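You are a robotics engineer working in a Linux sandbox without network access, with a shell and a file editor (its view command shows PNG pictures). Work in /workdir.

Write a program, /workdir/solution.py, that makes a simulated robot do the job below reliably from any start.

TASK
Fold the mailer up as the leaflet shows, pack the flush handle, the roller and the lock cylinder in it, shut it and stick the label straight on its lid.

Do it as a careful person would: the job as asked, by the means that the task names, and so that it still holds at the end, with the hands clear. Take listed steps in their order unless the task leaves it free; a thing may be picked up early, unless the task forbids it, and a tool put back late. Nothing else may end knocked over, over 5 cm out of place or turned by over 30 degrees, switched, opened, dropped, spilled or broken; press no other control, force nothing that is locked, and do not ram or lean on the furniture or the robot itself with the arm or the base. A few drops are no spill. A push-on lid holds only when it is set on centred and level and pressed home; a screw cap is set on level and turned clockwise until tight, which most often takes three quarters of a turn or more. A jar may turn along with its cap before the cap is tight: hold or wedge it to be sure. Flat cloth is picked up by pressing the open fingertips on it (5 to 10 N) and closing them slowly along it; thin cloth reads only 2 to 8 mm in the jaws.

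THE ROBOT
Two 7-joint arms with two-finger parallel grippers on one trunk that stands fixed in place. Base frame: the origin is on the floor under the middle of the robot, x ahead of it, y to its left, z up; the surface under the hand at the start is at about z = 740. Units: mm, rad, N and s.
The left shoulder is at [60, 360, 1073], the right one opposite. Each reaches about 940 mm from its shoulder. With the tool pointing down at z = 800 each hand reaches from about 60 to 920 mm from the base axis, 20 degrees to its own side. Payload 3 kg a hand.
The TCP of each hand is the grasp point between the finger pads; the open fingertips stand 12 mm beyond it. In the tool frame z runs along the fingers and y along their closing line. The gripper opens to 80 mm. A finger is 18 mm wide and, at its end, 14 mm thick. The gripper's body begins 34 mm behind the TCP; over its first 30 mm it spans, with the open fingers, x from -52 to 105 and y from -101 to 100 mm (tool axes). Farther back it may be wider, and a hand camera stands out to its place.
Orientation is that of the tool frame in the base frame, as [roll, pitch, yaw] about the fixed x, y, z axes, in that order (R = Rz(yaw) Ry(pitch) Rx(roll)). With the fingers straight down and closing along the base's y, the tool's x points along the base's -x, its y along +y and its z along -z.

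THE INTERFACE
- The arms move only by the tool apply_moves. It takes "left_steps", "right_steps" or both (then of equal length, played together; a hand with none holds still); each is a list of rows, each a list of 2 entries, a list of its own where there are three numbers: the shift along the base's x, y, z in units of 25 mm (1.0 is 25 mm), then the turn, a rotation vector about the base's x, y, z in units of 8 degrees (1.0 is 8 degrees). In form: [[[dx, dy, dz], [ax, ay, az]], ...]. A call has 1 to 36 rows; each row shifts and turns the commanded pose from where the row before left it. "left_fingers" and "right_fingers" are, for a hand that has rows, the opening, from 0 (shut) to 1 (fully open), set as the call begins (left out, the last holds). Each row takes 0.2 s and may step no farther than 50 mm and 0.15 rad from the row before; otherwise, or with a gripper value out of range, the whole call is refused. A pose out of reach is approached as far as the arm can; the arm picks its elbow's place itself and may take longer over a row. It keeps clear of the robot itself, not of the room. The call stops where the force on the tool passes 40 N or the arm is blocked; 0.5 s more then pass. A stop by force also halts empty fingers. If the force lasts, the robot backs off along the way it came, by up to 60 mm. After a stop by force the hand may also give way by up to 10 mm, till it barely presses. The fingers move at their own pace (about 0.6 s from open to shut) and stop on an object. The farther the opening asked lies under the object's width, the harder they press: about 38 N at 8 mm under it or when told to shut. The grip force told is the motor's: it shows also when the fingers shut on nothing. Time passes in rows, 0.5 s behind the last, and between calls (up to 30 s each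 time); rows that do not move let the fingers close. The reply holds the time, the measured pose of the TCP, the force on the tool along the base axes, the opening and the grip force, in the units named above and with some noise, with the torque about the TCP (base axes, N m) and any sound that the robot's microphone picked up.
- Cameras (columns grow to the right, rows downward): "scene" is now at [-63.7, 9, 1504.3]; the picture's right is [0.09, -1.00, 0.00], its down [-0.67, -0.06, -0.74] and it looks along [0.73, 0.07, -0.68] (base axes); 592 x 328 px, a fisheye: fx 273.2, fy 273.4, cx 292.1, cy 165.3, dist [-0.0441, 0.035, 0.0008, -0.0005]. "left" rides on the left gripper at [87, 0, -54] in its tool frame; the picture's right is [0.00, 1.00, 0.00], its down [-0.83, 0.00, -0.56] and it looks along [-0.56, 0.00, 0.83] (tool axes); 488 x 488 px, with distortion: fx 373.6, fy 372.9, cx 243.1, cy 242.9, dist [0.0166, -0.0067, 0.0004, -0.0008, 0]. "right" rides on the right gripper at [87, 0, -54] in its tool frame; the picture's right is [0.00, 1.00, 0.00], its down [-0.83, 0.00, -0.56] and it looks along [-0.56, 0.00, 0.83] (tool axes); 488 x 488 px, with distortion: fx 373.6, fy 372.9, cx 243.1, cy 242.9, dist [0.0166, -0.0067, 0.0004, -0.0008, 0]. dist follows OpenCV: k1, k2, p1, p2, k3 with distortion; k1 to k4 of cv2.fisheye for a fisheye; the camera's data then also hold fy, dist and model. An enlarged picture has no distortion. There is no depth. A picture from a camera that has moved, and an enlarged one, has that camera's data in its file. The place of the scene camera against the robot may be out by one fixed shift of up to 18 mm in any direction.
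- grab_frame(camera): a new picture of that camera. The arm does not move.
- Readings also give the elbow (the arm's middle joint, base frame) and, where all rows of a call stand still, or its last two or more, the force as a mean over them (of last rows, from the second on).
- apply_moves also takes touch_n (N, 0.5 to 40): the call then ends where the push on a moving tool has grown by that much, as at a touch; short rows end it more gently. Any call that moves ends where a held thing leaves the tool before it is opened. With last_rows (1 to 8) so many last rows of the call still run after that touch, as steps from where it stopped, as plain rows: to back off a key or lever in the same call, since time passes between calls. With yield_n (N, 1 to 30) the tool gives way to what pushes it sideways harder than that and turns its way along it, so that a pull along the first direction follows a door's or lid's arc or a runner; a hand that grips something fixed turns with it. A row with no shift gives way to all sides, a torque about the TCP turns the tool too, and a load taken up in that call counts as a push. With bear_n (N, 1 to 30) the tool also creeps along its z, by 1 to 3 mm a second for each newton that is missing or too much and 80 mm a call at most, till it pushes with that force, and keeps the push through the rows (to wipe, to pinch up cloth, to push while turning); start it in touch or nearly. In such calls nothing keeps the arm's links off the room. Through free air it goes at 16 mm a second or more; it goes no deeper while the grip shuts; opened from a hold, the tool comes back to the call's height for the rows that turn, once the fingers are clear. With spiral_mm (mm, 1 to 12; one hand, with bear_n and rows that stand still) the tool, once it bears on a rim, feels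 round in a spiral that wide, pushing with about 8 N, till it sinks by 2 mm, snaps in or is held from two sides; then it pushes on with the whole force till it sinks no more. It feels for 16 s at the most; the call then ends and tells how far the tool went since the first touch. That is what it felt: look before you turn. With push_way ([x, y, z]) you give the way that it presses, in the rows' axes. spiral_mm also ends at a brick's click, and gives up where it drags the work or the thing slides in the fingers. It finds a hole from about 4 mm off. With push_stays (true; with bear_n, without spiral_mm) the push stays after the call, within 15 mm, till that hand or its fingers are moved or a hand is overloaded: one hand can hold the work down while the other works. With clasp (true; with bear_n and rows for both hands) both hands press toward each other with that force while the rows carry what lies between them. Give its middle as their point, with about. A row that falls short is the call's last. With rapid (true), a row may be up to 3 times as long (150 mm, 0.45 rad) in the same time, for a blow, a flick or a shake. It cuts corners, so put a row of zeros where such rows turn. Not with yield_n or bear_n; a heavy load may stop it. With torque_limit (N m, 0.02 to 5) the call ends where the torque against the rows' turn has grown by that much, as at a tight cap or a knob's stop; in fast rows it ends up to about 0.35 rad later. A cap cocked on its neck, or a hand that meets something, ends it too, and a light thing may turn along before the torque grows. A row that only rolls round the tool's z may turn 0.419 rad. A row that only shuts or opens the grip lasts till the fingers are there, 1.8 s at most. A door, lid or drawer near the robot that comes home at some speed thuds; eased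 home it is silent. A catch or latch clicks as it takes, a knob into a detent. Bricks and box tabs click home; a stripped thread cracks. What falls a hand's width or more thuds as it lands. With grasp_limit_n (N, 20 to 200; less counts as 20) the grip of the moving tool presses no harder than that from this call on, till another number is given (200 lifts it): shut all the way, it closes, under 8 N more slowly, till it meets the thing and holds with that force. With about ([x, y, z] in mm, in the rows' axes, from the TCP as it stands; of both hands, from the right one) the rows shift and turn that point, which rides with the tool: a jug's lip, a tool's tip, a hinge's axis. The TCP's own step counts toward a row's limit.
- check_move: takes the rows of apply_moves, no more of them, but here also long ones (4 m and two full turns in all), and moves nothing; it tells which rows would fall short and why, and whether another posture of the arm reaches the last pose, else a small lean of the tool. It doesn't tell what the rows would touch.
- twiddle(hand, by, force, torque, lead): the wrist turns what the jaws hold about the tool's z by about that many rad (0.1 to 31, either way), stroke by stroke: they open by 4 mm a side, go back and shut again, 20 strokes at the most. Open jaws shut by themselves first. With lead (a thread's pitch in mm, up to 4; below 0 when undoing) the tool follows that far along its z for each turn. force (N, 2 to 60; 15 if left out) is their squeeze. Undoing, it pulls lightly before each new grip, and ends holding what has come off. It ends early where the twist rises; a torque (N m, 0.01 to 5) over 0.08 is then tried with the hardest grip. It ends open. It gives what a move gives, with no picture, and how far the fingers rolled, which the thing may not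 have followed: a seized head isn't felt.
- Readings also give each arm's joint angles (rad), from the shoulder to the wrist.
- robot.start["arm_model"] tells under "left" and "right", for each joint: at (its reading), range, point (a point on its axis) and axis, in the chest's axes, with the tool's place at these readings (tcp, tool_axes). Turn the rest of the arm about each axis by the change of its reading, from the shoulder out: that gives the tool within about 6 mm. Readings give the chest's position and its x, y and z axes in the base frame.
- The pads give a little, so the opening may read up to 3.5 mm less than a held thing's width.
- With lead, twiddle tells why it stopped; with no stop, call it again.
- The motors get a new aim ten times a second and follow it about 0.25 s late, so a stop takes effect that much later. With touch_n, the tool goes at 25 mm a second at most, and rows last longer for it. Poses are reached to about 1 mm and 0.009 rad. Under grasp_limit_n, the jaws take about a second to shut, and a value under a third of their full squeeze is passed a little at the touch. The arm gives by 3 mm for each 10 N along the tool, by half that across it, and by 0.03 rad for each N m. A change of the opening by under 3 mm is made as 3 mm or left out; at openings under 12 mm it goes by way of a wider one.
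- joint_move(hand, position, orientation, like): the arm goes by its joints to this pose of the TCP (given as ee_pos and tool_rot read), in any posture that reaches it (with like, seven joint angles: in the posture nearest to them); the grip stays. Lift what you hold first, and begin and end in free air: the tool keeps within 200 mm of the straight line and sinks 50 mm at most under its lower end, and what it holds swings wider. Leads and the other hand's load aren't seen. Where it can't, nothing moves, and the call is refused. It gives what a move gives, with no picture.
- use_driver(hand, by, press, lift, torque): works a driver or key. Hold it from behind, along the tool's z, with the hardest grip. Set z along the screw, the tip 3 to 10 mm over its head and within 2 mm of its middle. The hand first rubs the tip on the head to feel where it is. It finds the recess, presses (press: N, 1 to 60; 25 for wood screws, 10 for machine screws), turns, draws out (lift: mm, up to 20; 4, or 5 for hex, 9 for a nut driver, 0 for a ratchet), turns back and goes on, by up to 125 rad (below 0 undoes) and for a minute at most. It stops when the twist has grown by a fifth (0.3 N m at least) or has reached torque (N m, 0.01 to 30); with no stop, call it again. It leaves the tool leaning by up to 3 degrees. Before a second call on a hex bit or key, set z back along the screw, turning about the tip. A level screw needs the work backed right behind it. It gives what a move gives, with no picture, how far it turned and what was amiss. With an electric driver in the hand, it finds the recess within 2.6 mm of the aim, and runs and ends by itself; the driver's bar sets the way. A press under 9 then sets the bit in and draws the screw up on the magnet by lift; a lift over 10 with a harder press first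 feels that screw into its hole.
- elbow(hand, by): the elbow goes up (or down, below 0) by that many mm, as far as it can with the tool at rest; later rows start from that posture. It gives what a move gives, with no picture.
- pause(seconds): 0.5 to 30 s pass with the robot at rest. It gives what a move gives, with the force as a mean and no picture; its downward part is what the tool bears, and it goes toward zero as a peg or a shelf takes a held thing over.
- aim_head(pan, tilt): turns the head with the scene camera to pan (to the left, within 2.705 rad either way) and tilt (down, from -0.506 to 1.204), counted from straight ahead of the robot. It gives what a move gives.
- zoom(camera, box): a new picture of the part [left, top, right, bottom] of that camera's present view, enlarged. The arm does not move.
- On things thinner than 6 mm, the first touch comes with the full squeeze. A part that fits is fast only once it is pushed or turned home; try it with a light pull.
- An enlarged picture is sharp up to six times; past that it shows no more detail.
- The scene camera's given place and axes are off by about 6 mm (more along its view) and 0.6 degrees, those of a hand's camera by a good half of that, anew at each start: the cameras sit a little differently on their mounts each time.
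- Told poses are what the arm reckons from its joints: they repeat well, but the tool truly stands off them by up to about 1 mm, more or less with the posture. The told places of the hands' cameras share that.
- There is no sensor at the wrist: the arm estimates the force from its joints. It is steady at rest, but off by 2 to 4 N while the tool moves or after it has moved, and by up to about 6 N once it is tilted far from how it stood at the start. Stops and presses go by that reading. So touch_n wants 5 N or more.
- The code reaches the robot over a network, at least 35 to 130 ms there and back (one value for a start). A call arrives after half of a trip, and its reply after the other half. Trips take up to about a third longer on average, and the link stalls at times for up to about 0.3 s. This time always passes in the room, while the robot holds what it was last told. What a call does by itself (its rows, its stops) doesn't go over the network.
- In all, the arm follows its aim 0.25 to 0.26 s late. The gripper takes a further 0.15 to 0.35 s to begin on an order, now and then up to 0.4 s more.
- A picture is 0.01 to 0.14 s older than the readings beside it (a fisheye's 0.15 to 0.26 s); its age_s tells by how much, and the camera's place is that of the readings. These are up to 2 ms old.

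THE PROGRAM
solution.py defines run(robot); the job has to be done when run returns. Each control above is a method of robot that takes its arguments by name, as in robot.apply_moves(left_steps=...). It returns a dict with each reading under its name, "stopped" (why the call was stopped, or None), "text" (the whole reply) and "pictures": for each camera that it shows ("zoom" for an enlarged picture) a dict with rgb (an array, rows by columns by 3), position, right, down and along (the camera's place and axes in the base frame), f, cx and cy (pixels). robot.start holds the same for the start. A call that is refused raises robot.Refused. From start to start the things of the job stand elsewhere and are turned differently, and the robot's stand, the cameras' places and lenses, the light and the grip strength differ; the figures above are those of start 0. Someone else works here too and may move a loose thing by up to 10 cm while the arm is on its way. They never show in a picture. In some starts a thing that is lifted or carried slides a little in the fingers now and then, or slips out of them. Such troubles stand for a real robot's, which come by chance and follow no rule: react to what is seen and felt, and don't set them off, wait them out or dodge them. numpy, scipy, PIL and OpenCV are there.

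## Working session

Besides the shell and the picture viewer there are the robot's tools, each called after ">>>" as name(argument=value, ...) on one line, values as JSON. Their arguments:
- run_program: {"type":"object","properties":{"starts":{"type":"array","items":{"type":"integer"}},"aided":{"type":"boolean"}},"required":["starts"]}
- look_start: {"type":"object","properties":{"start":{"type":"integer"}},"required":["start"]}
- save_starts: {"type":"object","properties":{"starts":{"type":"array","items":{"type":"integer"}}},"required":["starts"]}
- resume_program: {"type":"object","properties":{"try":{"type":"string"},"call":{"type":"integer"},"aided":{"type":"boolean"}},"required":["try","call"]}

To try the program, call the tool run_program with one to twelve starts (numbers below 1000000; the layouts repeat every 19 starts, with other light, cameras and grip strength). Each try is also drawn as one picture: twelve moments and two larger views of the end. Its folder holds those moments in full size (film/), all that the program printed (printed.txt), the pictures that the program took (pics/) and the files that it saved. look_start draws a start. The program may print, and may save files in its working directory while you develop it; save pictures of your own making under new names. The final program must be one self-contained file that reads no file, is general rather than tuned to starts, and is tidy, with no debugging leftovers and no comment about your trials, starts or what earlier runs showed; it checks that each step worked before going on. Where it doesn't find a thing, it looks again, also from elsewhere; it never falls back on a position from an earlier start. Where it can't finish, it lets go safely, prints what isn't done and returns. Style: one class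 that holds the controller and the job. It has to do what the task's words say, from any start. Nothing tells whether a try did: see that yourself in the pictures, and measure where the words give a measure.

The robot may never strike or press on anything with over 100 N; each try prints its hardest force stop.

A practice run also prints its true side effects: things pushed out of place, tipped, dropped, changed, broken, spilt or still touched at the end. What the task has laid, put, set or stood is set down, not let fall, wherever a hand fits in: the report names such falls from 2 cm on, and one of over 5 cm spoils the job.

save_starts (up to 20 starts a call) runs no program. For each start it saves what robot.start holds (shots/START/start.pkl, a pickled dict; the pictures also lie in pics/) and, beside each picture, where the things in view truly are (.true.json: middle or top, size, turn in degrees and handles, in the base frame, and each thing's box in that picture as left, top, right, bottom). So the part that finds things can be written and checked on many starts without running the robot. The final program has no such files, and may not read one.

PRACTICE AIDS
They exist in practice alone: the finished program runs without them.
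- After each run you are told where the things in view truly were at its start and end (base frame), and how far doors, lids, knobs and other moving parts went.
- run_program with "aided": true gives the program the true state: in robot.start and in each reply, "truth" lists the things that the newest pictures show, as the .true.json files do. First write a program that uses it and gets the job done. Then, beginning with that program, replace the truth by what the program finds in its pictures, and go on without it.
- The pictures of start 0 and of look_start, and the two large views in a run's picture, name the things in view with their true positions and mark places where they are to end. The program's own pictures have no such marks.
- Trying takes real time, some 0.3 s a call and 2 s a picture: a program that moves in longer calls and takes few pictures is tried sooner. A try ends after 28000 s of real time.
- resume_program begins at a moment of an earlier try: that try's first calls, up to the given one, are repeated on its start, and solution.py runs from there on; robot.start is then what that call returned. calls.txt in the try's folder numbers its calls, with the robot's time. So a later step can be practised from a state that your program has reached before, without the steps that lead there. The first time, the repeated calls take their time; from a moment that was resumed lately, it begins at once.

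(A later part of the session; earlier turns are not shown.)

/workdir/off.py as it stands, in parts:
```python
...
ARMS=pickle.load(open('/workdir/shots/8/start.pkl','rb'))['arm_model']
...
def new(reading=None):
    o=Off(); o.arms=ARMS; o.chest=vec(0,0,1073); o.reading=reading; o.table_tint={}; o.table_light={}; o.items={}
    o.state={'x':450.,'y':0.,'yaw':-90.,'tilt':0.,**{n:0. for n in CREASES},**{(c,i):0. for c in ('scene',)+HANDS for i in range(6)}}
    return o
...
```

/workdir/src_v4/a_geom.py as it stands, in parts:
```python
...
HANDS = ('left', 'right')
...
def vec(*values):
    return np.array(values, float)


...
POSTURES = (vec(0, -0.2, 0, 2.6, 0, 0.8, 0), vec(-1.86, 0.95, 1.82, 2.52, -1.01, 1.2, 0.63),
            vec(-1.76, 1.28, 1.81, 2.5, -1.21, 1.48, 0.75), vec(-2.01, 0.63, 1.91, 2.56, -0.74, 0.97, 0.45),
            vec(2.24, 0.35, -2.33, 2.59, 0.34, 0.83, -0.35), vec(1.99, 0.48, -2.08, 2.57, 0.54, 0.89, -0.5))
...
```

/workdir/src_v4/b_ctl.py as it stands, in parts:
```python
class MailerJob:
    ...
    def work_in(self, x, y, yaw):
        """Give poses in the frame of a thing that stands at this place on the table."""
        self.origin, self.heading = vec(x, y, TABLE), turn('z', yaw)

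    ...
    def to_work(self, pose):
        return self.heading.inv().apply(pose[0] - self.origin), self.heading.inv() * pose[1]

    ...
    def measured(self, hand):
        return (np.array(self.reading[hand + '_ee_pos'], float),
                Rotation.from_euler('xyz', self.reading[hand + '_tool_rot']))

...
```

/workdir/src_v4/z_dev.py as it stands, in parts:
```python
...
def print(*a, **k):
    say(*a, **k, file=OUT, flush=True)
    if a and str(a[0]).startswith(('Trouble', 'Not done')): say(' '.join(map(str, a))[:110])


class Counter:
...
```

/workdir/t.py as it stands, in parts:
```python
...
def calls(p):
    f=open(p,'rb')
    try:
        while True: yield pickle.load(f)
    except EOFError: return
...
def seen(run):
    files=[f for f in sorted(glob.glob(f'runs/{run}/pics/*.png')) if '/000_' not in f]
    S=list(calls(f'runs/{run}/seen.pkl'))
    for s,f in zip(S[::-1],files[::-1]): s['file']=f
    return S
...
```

```bash
cd /workdir && python3 - <<'EOF'
from t import *
for n,name,k,r,w in calls('runs/093_start36/calls.pkl'):
    if 575<=n<=604: print(n,name,r['right_ee_pos'],r['right_joint angles'],k.get('like'),w[:60])
print(np.array(ARMS['right']['range']))
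EOF
grep -c REFUSED runs/09[0-3]*/log.txt | grep -v ":0"; grep -h "posture" runs/093*/log.txt | awk '{print $3,$4,$6}' | sort | uniq -c | sort -k4 -n | tail -20; sed -n 585,600p runs/093_start36/calls.txt | cut -c1-300; cat mock.py | head -80
```

```text
578 joint_move [479.9, -433.4, 980.6] [-2.061, 0.684, 1.908, 2.534, -0.777, 1.025, 0.4] [-2.067431449785248, 0.6650317779879362, 1.9117645153568548, 2.533756000906331, -0.7542504489553731, 1.014452165528503, 0.3874789311619344] park_in:444 < park_in:2037 < suit:545 < suit:2041
581 apply_moves [437.2, -460.8, 859.6] [-2.168, 1.035, 1.23, 2.787, -0.609, 0.305, 0.71] None travel:554 < peel_label:1839 < put_label_on:1871
582 apply_moves [458.5, -434.3, 830.6] [-1.937, 1.011, 1.096, 2.752, -0.623, 0.14, 0.744] None peel_label:1840 < put_label_on:1871
583 apply_moves [459.7, -434.3, 843.3] [-1.97, 1.0, 1.147, 2.763, -0.609, 0.162, 0.759] None peel_label:1841 < put_label_on:1871
584 apply_moves [457.9, -434.9, 843.4] [-1.979, 1.0, 1.147, 2.768, -0.611, 0.166, 0.756] None peel_label:1843 < put_label_on:1871
585 apply_moves [453.9, -436.1, 839.6] [-1.984, 1.002, 1.134, 2.772, -0.616, 0.164, 0.744] None peel_label:1843 < put_label_on:1871
586 apply_moves [448.6, -438.0, 835.3] [-1.995, 1.004, 1.119, 2.779, -0.621, 0.162, 0.73] None peel_label:1843 < put_label_on:1871
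587 apply_moves [448.4, -438.1, 834.8] [-1.995, 1.007, 1.115, 2.779, -0.623, 0.159, 0.728] None peel_label:1845 < put_label_on:1871
588 apply_moves [475.8, -429.1, 922.2] [-2.128, 1.002, 1.443, 2.777, -0.548, 0.321, 0.887] None peel_label:1846 < put_label_on:1871
590 apply_moves [481.3, -432.7, 980.2] [-2.044, 0.688, 1.897, 2.525, -0.778, 1.033, 0.412] None park:562 < suit:544 < suit:2041 < travel:553
599 apply_moves [448.1, -137.8, 960.7] [-2.503, 0.175, 2.861, 2.854, -0.607, -0.133, 2.093] None travel:554 < lay_label:1852 < lay_label:2105 < put_label_on:
600 apply_moves [448.1, -137.8, 960.6] [-2.505, 0.175, 2.861, 2.854, -0.607, -0.133, 2.093] None get_clear:1937
601 apply_moves [480.8, -432.3, 979.9] [-2.077, 0.641, 1.92, 2.534, -0.73, 0.998, 0.363] None park:562 < get_clear:1942
[[-2.86  2.86]
 [-1.73  1.73]
 [-2.86  2.86]
 [ 0.1   3.04]
 [-2.86  2.86]
 [-0.58  3.12]
 [-3.65  2.08]]
runs/090_start6/log.txt:1
runs/093_start36/log.txt:16
      2 right 2 0.06
      2 right 5 0.06
      1 left 4 0.08
      1 right 4 0.09
      2 left 4 0.09
      1 left 4 0.10
      1 right 4 0.10
      1 right 4 0.12
      1 right 0 1.99
      1 right 0 2.02
      1 right 0 2.03
      1 right 0 2.04
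      2 right 5 4.00
      2 right 5 4.02
      2 right 5 4.03
      2 right 5 4.05
      1 right 4 4.26
      1 right 4 4.28
      1 right 4 4.29
      1 right 4 4.31
585 1246.5 s apply_moves
586 1247.8 s apply_moves
587 1249.4 s apply_moves
588 1253.5 s apply_moves
589 1253.6 s zoom
590 1257.7 s apply_moves
591 1257.8 s check_move
592 1257.9 s check_move
593 1258.0 s check_move
594 1258.1 s check_move
595 1261.6 s apply_moves
596 1262.8 s apply_moves
597 1266.1 s apply_moves
598 1266.2 s zoom
599 1266.8 s check_move
600 1266.9 s check_move
# kinematic mock: python3 mock.py LAYOUT  (log in /tmp/mock/N/log.txt)
import os,pickle,json,sys
K=int(sys.argv[1]); os.makedirs('/tmp/mock/%d'%K,exist_ok=True); os.chdir('/tmp/mock/%d'%K)
exec(compile(open('/workdir/solution.py').read(),'solution.py','exec'))
cv2.setNumThreads(1)
def frames():
    f=sys._getframe()
    while f: yield f; f=f.f_back
def job(): return next(v for f in frames() for v in f.f_locals.values() if isinstance(v,MailerJob))
class Mock:
    class Refused(Exception): pass
    def __init__(s):
        s.start=pickle.load(open('/workdir/shots/%d/start.pkl'%K,'rb')); s.r={k:v for k,v in s.start.items() if k not in('pictures','truth')}; s.r.update(stopped=None,text='')
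        T={}
        for c in ('left','right','scene'): T.update({t['name']:t for t in json.load(open(f'/workdir/shots/{K}/pics/000_{c}.true.json'))['things']})
        P=lambda n: vec(*T[n]['centre'][:2],T[n]['yaw'])
        s.things={n:P(n) if n in T else vec(500,200,0) for n in ITEMS}; s.label=P('label') if 'label' in T else vec(609,-498,-80); s.m=P('mailer'); s.stuck=False
        s.edge=EDGES[K]; s.seam=SEAMS[K]; s.cam=dict(s.start['pictures']['scene'])
    def pose(s,h): return np.array(s.r[h+'_ee_pos']),Rotation.from_euler('xyz',s.r[h+'_tool_rot'])
    def apply_moves(s,**k):
        j=job(); names=[f.f_code.co_name for f in frames()]; s.r['text']='heard: click' if 'bear_n' in k else ''
        for h in HANDS:
            p,R=s.pose(h); poses=[]
            assert len(k.get(h+'_steps',[]))<=36
            for d,a in k.get(h+'_steps',[]):
                assert np.linalg.norm(d)<=2.001 and np.linalg.norm(a)*8<=8.6,(d,a)
                if np.any(d) or np.any(a): p=p+25*np.array(d); R=Rotation.from_rotvec(8*np.array(a),degrees=True)*R; poses.append((p,R))
            if poses:
                q,e=j.follow(h,vec(*s.r[h+'_joint angles']),poses); s.r[h+'_joint angles']=q
                if e<0.5: print('   EASE %s %.2f'%(h,e),q,where())
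            s.r[h+'_ee_pos']=p; s.r[h+'_tool_rot']=R.as_euler('xyz')
            if h+'_fingers' in k:
                assert 0<=k[h+'_fingers']<=1
                s.r[h+'_opening']=max(80*k[h+'_fingers'],GRIPS[next(f for f in frames() if f.f_code.co_name=='pick').f_locals['name']][0] if 'pick' in names else 2.5)
        s.r['time']+=0.2*len(k.get('left_steps') or k.get('right_steps'))+0.6
        if 'lay_label' in names: s.stuck=True
        for f in frames():
            if f.f_code.co_name=='set_aside' and 'set_down' in names: s.things[f.f_locals['name']]=f.f_locals['place']
            if f.f_code.co_name=='pack' and 'set_down' in names and 'set_aside' not in names:
                n=f.f_locals['name']; s.things[n]=vec(*j.placed(vec(*BERTHS[n][0])+(20*(n=='flush handle'),0,0),j.mailer_place())[:2],j.state['yaw']+90*(n=='roller'))
        return dict(s.r)
    def aim_head(s,pan,tilt):
        R=Rotation.from_euler('yz',[tilt,pan]); s.cam.update(along=R.apply([1,0,0]),right=R.apply([0,-1,0]),down=R.apply([0,0,-1])); return dict(s.r)
    def joint_move(s,hand,position,orientation,like):
        s.r.update({hand+'_ee_pos':position,hand+'_tool_rot':orientation,hand+'_joint angles':like}); s.r['time']+=3; return dict(s.r)
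    def check_move(s,**k): return {'text':''}
    def render(s,c):
        j=job(); c={**c,'axes':np.stack([c['right'],c['down'],c['along']],1)}; im=np.full(c['rgb'].shape,60,np.uint8)
        def poly(P,col):
            p,d=project(c,P)
            if d.min()>5: cv2.fillConvexPoly(im,cv2.convexHull(np.round(np.clip(p,-1e4,1e4)*16).astype(np.int32)),col,cv2.LINE_AA,4)
        for x in range(s.edge,s.edge+720,40):
            for y in range(s.seam-1200,s.seam+280,40): poly(corners((x,y,740),(x+41,y+41,740)),(160,147,125) if y<s.seam and (x<s.edge+480 or y>90) else (100,170,130))
        st=dict(j.state) if j.backdrop else {**j.state,**dict(zip(('x','y','yaw'),s.m))}
        F=panel_frames(st)
        for n in PANELS: poly(np.concatenate([panel_points(F,n,PANELS[n][3],f) for f in (1,-1)]),(176,143,106))
        if c.get('camera')=='scene' or 'dist' not in c:
            rows=j.flutes_in_sight(vec(*c['position']),F); a,b=(project(c,rim_points(F,0,RIM_OUTS[:,::-1]*(1,-1)*k))[0][rows] for k in (-2.5,2.5))
            for u,v in zip(a,b): cv2.line(im,tuple(np.round(u*16).astype(int).tolist()),tuple(np.round(v*16).astype(int).tolist()),(88,71,53),2,cv2.LINE_AA,4)
        if st['lid']<60:
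          for n,col in zip(ITEMS,((30,30,30),(225,110,45),(200,160,50))):
            x,y,z=ITEMS[n]; poly(j.placed(corners((-x/2,-y/2,0),(x/2,y/2,z)),s.things[n]),col)
        L,z=(vec(st['x'],st['y']-12,st['yaw']),61) if s.stuck else (s.label,75)
        poly(j.placed(corners((-60,-21,0),(60,97,74)),s.label),(50,52,58)); poly(j.placed(corners((-38,-45,z),(38,45,z)),L),(235,230,230)); poly(j.placed(corners((-38,31,z),(38,45,z)),L),(60,60,150))
        c['rgb']=im; return c
    def grab_frame(s,camera):
        c=dict(s.start['pictures'][camera]) if camera!='scene' else dict(s.cam)
        if camera!='scene':
            p,R=s.pose(camera); c.update(position=p+R.apply([87,0,-54]),right=R.apply([0,1,0]),down=R.apply([-.829,0,-.559]),along=R.apply([-.559,0,.829]))
        return {'pictures':{camera:s.render(c)}}
    def zoom(s,camera,box):
        c=dict(s.cam); c.pop('dist'); c.pop('model'); c.pop('fy')
        b=(np.array(box).reshape(2,2)-(c['cx'],c['cy']))/c['f']; t=np.tan(np.linalg.norm(b,axis=1))/np.linalg.norm(b,axis=1); b=b*t[:,None]
        f=592/(b[1]-b[0]).max(); m=b.mean(0); c.update(f=f,cx=296-f*m[0],cy=296-f*m[1],rgb=np.zeros((592,592,3),np.uint8))
        return {'pictures':{'zoom':s.render(c)}}
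EDGES,SEAMS=json.load(open('/workdir/edges.json'))
run(Mock())
```

```bash
cd /workdir && grep -B3 -A2 REFUSED runs/090_start6/log.txt | cut -c1-200; python3 - <<'EOF'
from t import *
import collections
C=collections.Counter()
for d in sorted(glob.glob('runs/09[0-3]_*')):
    prev=None
    for n,name,k,r,w in calls(d+'/calls.pkl'):
        if name=='joint_move':
            h=k['hand']; idx=lambda q: (lambda e:(int(np.argmin(e)),min(e)))([np.abs(vec(*q)-p).max() for p in POSTURES])
            a,b=idx(prev[h+'_joint angles']),idx(r[h+'_joint angles'])
            C[(h,a[0] if a[1]<0.7 else '~%d'%a[0],b[0],prev[h+'_finger_force']>5 and 'lay' )]+=1
        prev=r
for k,v in sorted(C.items(),key=str): print(k,v)
EOF
grep -h "hold (" runs/09[1-3]*/log.txt | sort | uniq -c; for d in runs/092* runs/093*; do echo $d; sed -n '/^21 /,/^22 /p' $d/log.txt | grep "posture\|hold\|suit\|ease" | cut -c1-90; done
```

```text
  [90] look 0.94 moved[ 0. -2.  1.] err[-0.1 -0.6 -0.4]  
  [91] look 0.93 moved[0.1 0.6 0.4] err[-0.3 -0.6 -0.4]  
02 creasing the right inner wall @91 t=144 cpu=6
  [92] REFUSED joint_move it found no way there; nothing moved
  [92] posture right 1 off 1.94
  [93] suit right 0.51 True [ 412. -313.  764.] suit:1981 < travel:532 < approach:1036 < raise_flap:1387
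('left', '~0', 0, 'lay') 2
('left', '~0', 0, False) 3
('left', '~0', 2, 'lay') 1
('left', '~0', 2, False) 3
('left', '~0', 3, False) 3
('left', '~0', 5, False) 2
('left', '~5', 0, 'lay') 3
('left', '~5', 0, False) 1
('left', 0, 0, False) 12
('left', 0, 1, 'lay') 22
('left', 0, 1, False) 36
('left', 0, 2, False) 10
('left', 0, 3, False) 1
('left', 0, 4, False) 3
('left', 0, 5, False) 12
('left', 1, 0, 'lay') 1
('left', 1, 0, False) 23
('left', 1, 1, False) 5
('left', 1, 2, False) 26
('left', 1, 3, False) 1
('left', 1, 4, False) 1
('left', 1, 5, 'lay') 1
('left', 1, 5, False) 9
('left', 2, 0, False) 21
('left', 2, 1, False) 2
('left', 2, 2, False) 8
('left', 2, 3, False) 1
('left', 2, 4, False) 2
('left', 2, 5, 'lay') 1
('left', 2, 5, False) 2
('left', 3, 0, False) 4
('left', 3, 1, 'lay') 2
('left', 3, 1, False) 7
('left', 3, 2, False) 21
('left', 3, 3, False) 1
('left', 4, 0, False) 1
('left', 4, 1, False) 3
('left', 4, 5, False) 1
('left', 5, 0, False) 11
('left', 5, 1, False) 9
('left', 5, 2, False) 2
('left', 5, 4, False) 1
('left', 5, 5, False) 1
('right', '~0', 0, 'lay') 1
('right', '~0', 0, False) 2
('right', '~0', 1, False) 1
('right', '~0', 2, False) 9
('right', '~0', 5, False) 2
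('right', '~5', 0, 'lay') 2
('right', 0, 0, False) 9
('right', 0, 1, 'lay') 27
('right', 0, 1, False) 15
('right', 0, 2, 'lay') 4
('right', 0, 2, False) 6
('right', 0, 3, False) 4
('right', 0, 4, 'lay') 2
('right', 0, 4, False) 3
('right', 0, 5, 'lay') 2
('right', 0, 5, False) 4
('right', 1, 0, 'lay') 5
('right', 1, 0, False) 14
('right', 1, 1, 'lay') 1
('right', 1, 1, False) 2
('right', 1, 2, False) 35
('right', 1, 3, False) 17
('right', 1, 5, False) 8
('right', 2, 0, False) 16
('right', 2, 1, False) 2
('right', 2, 2, False) 2
('right', 2, 3, False) 16
('right', 2, 4, False) 1
('right', 2, 5, False) 2
('right', 3, 1, 'lay') 3
('right', 3, 1, False) 32
('right', 3, 2, False) 3
('right', 3, 3, False) 18
('right', 3, 5, 'lay') 1
('right', 4, 1, False) 2
('right', 5, 0, 'lay') 1
('right', 5, 1, False) 6
('right', 5, 2, False) 1
('right', 5, 4, False) 1
('right', 5, 5, 'lay') 2
('right', 5, 5, False) 3
      1   hold (0, -1)
      3   hold (0, 1)
      1   hold (20, 1)
      4   hold (25, -1)
      4   hold (45, -1)
      1 hold (0, 1)
      1 hold (20, 1)
      4 hold (45, -1)
runs/092_start0
runs/092_start12
runs/092_start3
runs/092_start5
runs/092_start7
runs/092_start9
runs/093_start25
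  [518] posture right 5 off 0.04
  hold (45, -1)
runs/093_start27
runs/093_start30
  [540] posture right 3 off 0.02
  hold (20, 1)
  [553] posture right 1 off 0.02
  [554] suit right 0.59 True [423. -47. 920.] suit:2042 < travel:553 < lay_label:1852 < la
runs/093_start33
runs/093_start35
  [542] posture right 5 off 0.05
  [543] suit right 0.67 True [ 353. -514.  864.] suit:2042 < peel_label:1834 < put_label_o
  [544] suit right 0.67 True [ 353. -514.  864.] suit:2042 < travel:553 < peel_label:1839 
  hold (0, -1)
  [555] posture right 5 off 0.04
  [562] ease right 0.09 [ 2.8  1.  -1.3  2.7  1.2  0.3  2.1] lay_label:1858 < lay_label:21
runs/093_start36
  [578] posture right 3 off 0.02
  hold (25, -1)
  [591] posture right 5 off 4.00
  [593] posture right 4 off 4.26
  [595] posture right 0 off 1.99
  [597] posture right 5 off 4.00
  [598] suit right -23.07 False [411. -53. 919.] suit:2042 < travel:553 < lay_label:1852 <
  hold (25, -1)
  [603] posture right 5 off 4.02
  [605] posture right 4 off 4.28
  [607] posture right 0 off 2.02
  [609] posture right 5 off 4.02
  [610] suit right -22.05 False [411. -52. 919.] suit:2042 < travel:553 < lay_label:1852 <
  hold (25, -1)
  [615] posture right 5 off 4.03
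  [617] posture right 4 off 4.29
  [619] posture right 0 off 2.03
  [621] posture right 5 off 4.03
  [622] suit right -12.67 False [411. -54. 919.] suit:2042 < travel:553 < lay_label:1852 <
  hold (25, -1)
  [627] posture right 5 off 4.05
  [629] posture right 4 off 4.31
  [631] posture right 0 off 2.04
  [633] posture right 5 off 4.05
  [634] suit right -12.39 False [411. -51. 919.] suit:2042 < travel:553 < lay_label:1852 <
runs/093_start37
  [506] posture right 1 off 0.02
  hold (0, 1)
runs/093_start38
  [516] posture right 5 off 0.06
  [517] suit right 0.50 True [ 326. -433.  851.] suit:2042 < peel_label:1834 < put_label_o
  [518] suit right 0.50 True [ 326. -433.  851.] suit:2042 < travel:553 < peel_label:1839 
  hold (45, -1)
runs/093_start41
runs/093_start42
  [511] suit right 0.61 True [ 453. -454.  864.] suit:2042 < peel_label:1834 < put_label_o
  [512] suit right 0.61 True [ 453. -454.  864.] suit:2042 < travel:553 < peel_label:1839 
  hold (0, 1)
  [523] posture right 1 off 0.02
runs/093_start47
  [555] posture right 5 off 0.05
  hold (45, -1)
runs/093_start50
  [522] posture right 5 off 0.04
  hold (45, -1)
  [534] suit right 0.54 True [437. -29. 918.] suit:2042 < travel:553 < lay_label:1852 < la
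```

```bash
cd /workdir && cat > c5.py <<'EOF'
# c5.py RUN a b ck : calls in mailer frame
import sys
from t import *
run=sys.argv[1]; a,b=int(sys.argv[2]),int(sys.argv[3])
S=list(calls(f'runs/{run}/seen.pkl'))
T=[s['truth']['mailer'] for s in S if s['view']['n']<=a+4 and 'mailer' in s['truth']][-1]
o=new(); o.work_in(*T['centre'][:2],T['yaw'])
for n,name,k,r,w in calls(f'runs/{run}/calls.pkl'):
    if a<=n<=b:
        o.reading=r
        def tip(h): p,R=o.to_work(o.measured(h)); return (p+R.apply([0,0,12])).round(1)
        print(n,len(k.get('left_steps',[])),'|',' | '.join('%s %s o%.1f F%s'%(h[0],tip(h),r[h+'_opening'],np.round(o.heading.inv().apply(r[h+'_force']))) for h in (sys.argv[4:] or HANDS)),(r['stopped'] or '')[:50],w[:16])
EOF
python3 c5.py 093_start35 92 104; echo; python3 c5.py 093_start35 113 124; echo; python3 c5.py 093_start35 134 141; echo; python3 c5.py 093_start47 94 98;  python3 c5.py 093_start47 106 118; echo; python3 c5.py 093_start30 94 106
```

```text
93 4 | l [-260.9   -2.5    0.9] o20.0 F[0. 2. 1.] | r [261.9  -0.3   2.3] o20.0 F[1. 0. 0.]  raise_flap:1431
94 5 | l [-255.    -2.5    0.6] o18.6 F[-13.   1.   1.] | r [253.7  -0.5   1.5] o18.6 F[13.  1.  0.]  raise_flap:1436
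95 9 | l [-255.    -2.4    0.6] o18.6 F[-13.   1.   1.] | r [245.5  -0.9  30. ] o18.6 F[14. -0.  4.]  raise_flap:1437
96 8 | l [-253.6   -2.3    0.7] o20.0 F[-0. -0.  0.] | r [261.3  -0.7   2.4] o20.0 F[0. 0. 1.]  raise_flap:1438
97 6 | l [-254.9   -2.6    0.4] o18.6 F[-12.   1.   2.] | r [253.8  -0.8   2.1] o18.6 F[14.  0.  2.]  raise_flap:1442
98 23 | l [-252.3   -2.3    0.4] o20.0 F[ 1. -1.  1.] | r [198.8  -1.3  45.8] o20.0 F[ 0. -1. -1.]  raise_flap:1442
99 36 | l [-252.4   -2.3    0.3] o20.0 F[ 1. -0.  1.] | r [153.7  -0.9  10.1] o20.0 F[ 0. -1.  1.]  raise_flap:1442
100 28 | l [-252.4   -2.3    0.3] o20.0 F[ 1. -1.  1.] | r [153.7  -0.9  10.1] o20.0 F[ 0. -1.  1.]  raise_flap:1442
101 8 | l [-252.4   -2.2    0.3] o20.0 F[1. 0. 1.] | r [190.7  -0.9  45.7] o20.0 F[-1. -0.  0.]  raise_flap:1442
102 6 | l [-252.5   -2.2    0.3] o20.0 F[1. 0. 0.] | r [217.7  -0.6 100.8] o20.0 F[ 1. -2. -0.]  raise_flap:1445
103 3 | l [-252.4   -2.4    0.4] o24.0 F[ 1. -0.  1.] | r [217.8  -0.7 100.8] o20.0 F[ 1. -2. -0.]  let_go:570 < rai
104 4 | l [-252.9   -2.    70.1] o24.0 F[0. 0. 2.] | r [217.9  -0.7 100.7] o20.0 F[ 1. -1.  0.]  let_go:571 < rai

114 4 | l [-260.1   -2.4    0.2] o20.0 F[ 1. -0.  1.] | r [262.7   2.2   1.6] o20.0 F[-1. -1.  1.]  raise_flap:1431
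115 5 | l [-253.    -2.1    0.4] o18.9 F[-11.   1.   0.] | r [253.2   1.3   1.2] o18.9 F[11. -1.  2.]  raise_flap:1436
116 9 | l [-250.7   -2.3    0.5] o19.4 F[-5.  1. -0.] | r [243.9   1.1  28.6] o19.7 F[ 4. -0.  1.]  raise_flap:1437
117 8 | l [-253.    -2.3    0.4] o20.0 F[ 0.  0. -0.] | r [262.7   1.    1.8] o20.0 F[ 0. -1.  1.]  raise_flap:1438
118 5 | l [-253.2   -2.8    0.3] o18.6 F[-12.  -1.   0.] | r [254.2   1.1   3. ] o18.6 F[13. -2.  6.]  raise_flap:1442
119 23 | l [-252.2   -2.2    0.3] o19.7 F[-2. -1.  1.] | r [200.2   0.3  46.2] o19.7 F[ 1. -1.  2.]  raise_flap:1442
120 36 | l [-252.1   -2.1    0.2] o20.0 F[-1. -1.  1.] | r [154.8  -0.7   9.7] o20.0 F[ 1. -1.  4.]  raise_flap:1442
121 28 | l [-252.1   -2.1    0.2] o20.0 F[-1. -1.  1.] | r [154.8  -0.8   9.7] o20.0 F[ 1. -1.  4.]  raise_flap:1442
122 8 | l [-251.9   -2.2    0.3] o20.0 F[ 0. -2.  1.] | r [192.3  -0.6  44.5] o20.0 F[-1. -0.  0.]  raise_flap:1442
123 6 | l [-251.9   -2.1    0.5] o20.0 F[-0. -2.  1.] | r [219.2  -0.4  99.7] o20.0 F[-1. -0.  0.]  raise_flap:1445
124 3 | l [-251.9   -2.2    0.4] o24.0 F[ 0. -1.  1.] | r [219.   -0.3  99.6] o20.0 F[-1. -0.  0.]  let_go:570 < rai

134 3 | l [-260.5   -2.1    3. ] o20.0 F[-1.  0.  0.] | r [174.6   1.4  13.8] o2.4 F[ 1. -0. -0.]  raise_flap:1433
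135 5 | l [-253.7   -2.3    2.4] o18.6 F[-14.   0.   2.] | r [174.2   1.2  13.5] o2.7 F[12. -0.  2.]  raise_flap:1436
136 9 | l [-241.3   -2.1   29.2] o20.0 F[ 0. -1. -2.] | r [170.5   1.7  13.6] o2.4 F[0. 0. 0.]  raise_flap:1437
137 8 | l [-260.8   -2.3    3.3] o20.0 F[-1. -0.  1.] | r [174.4   2.1  13.8] o2.4 F[-0. -0.  1.]  raise_flap:1438
138 6 | l [-253.4   -1.7    3. ] o18.6 F[-14.   1.   2.] | r [174.5   1.9  13.8] o2.7 F[11.  1.  2.]  raise_flap:1442
139 23 | l [-199.9   -0.8   55.6] o18.9 F[-12.  -4.  33.] | r [177.1   1.3  13.7] o2.4 F[9. 1. 0.]  raise_flap:1442
140 36 | l [-198.    -0.7   55.5] o20.0 F[-1. -1. -0.] | r [177.3   1.4  13.8] o2.4 F[-1.  0.  0.] stopped in row 2 (left hand): the force on the too raise_flap:1442
141 3 | l [-198.4   -0.6   55.5] o20.0 F[-1. -1. -0.] | r [176.8   1.3  13.7] o27.5 F[-0. -0. -0.]  get_clear:1937

94 12 | l [-261.2   -0.1   11.5] o20.0 F[ 0. -0.  0.] | r [261.2  -0.3  13.5] o20.0 F[ 0. -1.  0.]  travel:554 < app
96 4 | l [-261.     0.9    0.3] o19.8 F[-2. -1.  4.] | r [261.4   0.2   1. ] o20.0 F[-2.  1.  6.]  raise_flap:1431
97 5 | l [-258.9    1.5    0.7] o20.0 F[ 0.  0. -0.] | r [259.   -0.2   1.1] o20.0 F[-0.  1. -1.] stopped in row 3 (right hand): the force on the to raise_flap:1436
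98 3 | l [-259.     1.4    0.6] o20.0 F[ 0.  0. -1.] | r [258.9  -0.2   1.1] o20.0 F[ 0.  1. -1.]  get_clear:1937
107 4 | l [-261.3    1.     0.5] o20.0 F[ 1. -0. -1.] | r [261.6   0.2   2. ] o20.0 F[-1.  1. -0.]  raise_flap:1431
108 5 | l [-254.5    2.     0.8] o18.4 F[-11.  -0.   1.] | r [252.7   0.4   1.2] o18.4 F[10.  1.  3.]  raise_flap:1436
109 9 | l [-254.7    2.     0.8] o18.4 F[-12.  -1.   1.] | r [245.3   0.4  29.4] o18.4 F[12.  1.  2.]  raise_flap:1437
110 8 | l [-254.2    1.     0.5] o20.0 F[ 0. -0. -0.] | r [261.9   0.5   1.6] o20.0 F[-0.  2.  0.]  raise_flap:1438
111 6 | l [-254.3    1.1    0.4] o18.6 F[-11.  -1.   0.] | r [252.9   0.6   1.3] o18.4 F[11.  2. -1.]  raise_flap:1442
112 23 | l [-253.3    1.     0.3] o20.0 F[ 0. -0. -1.] | r [198.4   0.9  46. ] o20.0 F[-1.  2. -1.]  raise_flap:1442
113 36 | l [-253.3    0.9    0.3] o20.0 F[-0. -0. -0.] | r [154.    0.7   8.8] o20.0 F[ 0.  1. -0.]  raise_flap:1442
114 28 | l [-253.3    0.9    0.3] o20.0 F[-0. -0. -0.] | r [154.    0.7   8.8] o20.0 F[-0.  1. -0.]  raise_flap:1442
115 8 | l [-253.3    1.     0.3] o20.0 F[-1. -1.  0.] | r [190.5  -0.   45.4] o20.0 F[-1.  1. -1.]  raise_flap:1442
116 6 | l [-253.4    0.8    0.4] o20.0 F[-0. -0. -1.] | r [217.6   0.2 100.3] o20.0 F[-2.  1. -0.]  raise_flap:1445
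117 3 | l [-253.4    1.     0.3] o24.0 F[-0. -0. -1.] | r [217.7   0.4 100.1] o20.0 F[-2.  2.  0.]  let_go:570 < rai
118 4 | l [-253.6    0.3   69.6] o24.0 F[ 0.  0. -2.] | r [217.5   0.4 100.1] o20.0 F[-0.  2. -1.]  let_go:571 < rai

95 4 | l [-261.4   -0.2    0.6] o19.9 F[-1.  2.  1.] | r [262.6   0.7   1. ] o19.9 F[-0. -0.  0.]  raise_flap:1431
96 5 | l [-254.     0.1    0.3] o18.8 F[-12.  -0.   2.] | r [254.9   0.8   1.4] o18.8 F[12.  1.  0.]  raise_flap:1436
97 9 | l [-254.2    0.2    0.3] o18.8 F[-12.  -0.   2.] | r [247.    0.4  28.4] o18.5 F[13.  1.  5.]  raise_flap:1437
98 8 | l [-254.1   -0.4    0.3] o19.9 F[-1.  1. -0.] | r [262.7   0.1   1.3] o19.9 F[0. 0. 1.]  raise_flap:1438
99 6 | l [-254.     0.3    0.5] o18.8 F[-11.   1.   2.] | r [255.    0.8   0.9] o18.8 F[11.  0.  0.]  raise_flap:1442
100 23 | l [-253.5   -0.2    0.6] o19.9 F[-1.  2. -0.] | r [200.   -0.2  45.8] o19.9 F[ 3. -0.  2.]  raise_flap:1442
101 36 | l [-253.2   -0.4    0.5] o19.9 F[ 0.  2. -0.] | r [154.9   0.5   9.6] o20.2 F[-0. -0.  2.]  raise_flap:1442
102 28 | l [-253.2   -0.4    0.5] o19.9 F[ 0.  2. -0.] | r [154.9   0.5   9.6] o20.2 F[ 0. -0.  2.]  raise_flap:1442
103 8 | l [-253.2   -0.4    0.5] o19.9 F[ 1.  2. -0.] | r [191.8   0.2  45.1] o19.9 F[-0.  1.  1.]  raise_flap:1442
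104 6 | l [-253.    -0.5    0.7] o19.9 F[1. 1. 1.] | r [218.9   0.1 100.3] o19.9 F[2. 1. 0.]  raise_flap:1445
105 3 | l [-253.    -0.4    0.6] o24.1 F[1. 1. 1.] | r [218.9   0.3 100.1] o19.9 F[ 2.  1. -0.]  let_go:570 < rai
106 4 | l [-253.8   -0.2   70.7] o24.1 F[-1.  2. -0.] | r [218.8   0.3 100.1] o19.9 F[ 1.  0. -1.]  let_go:571 < rai
```

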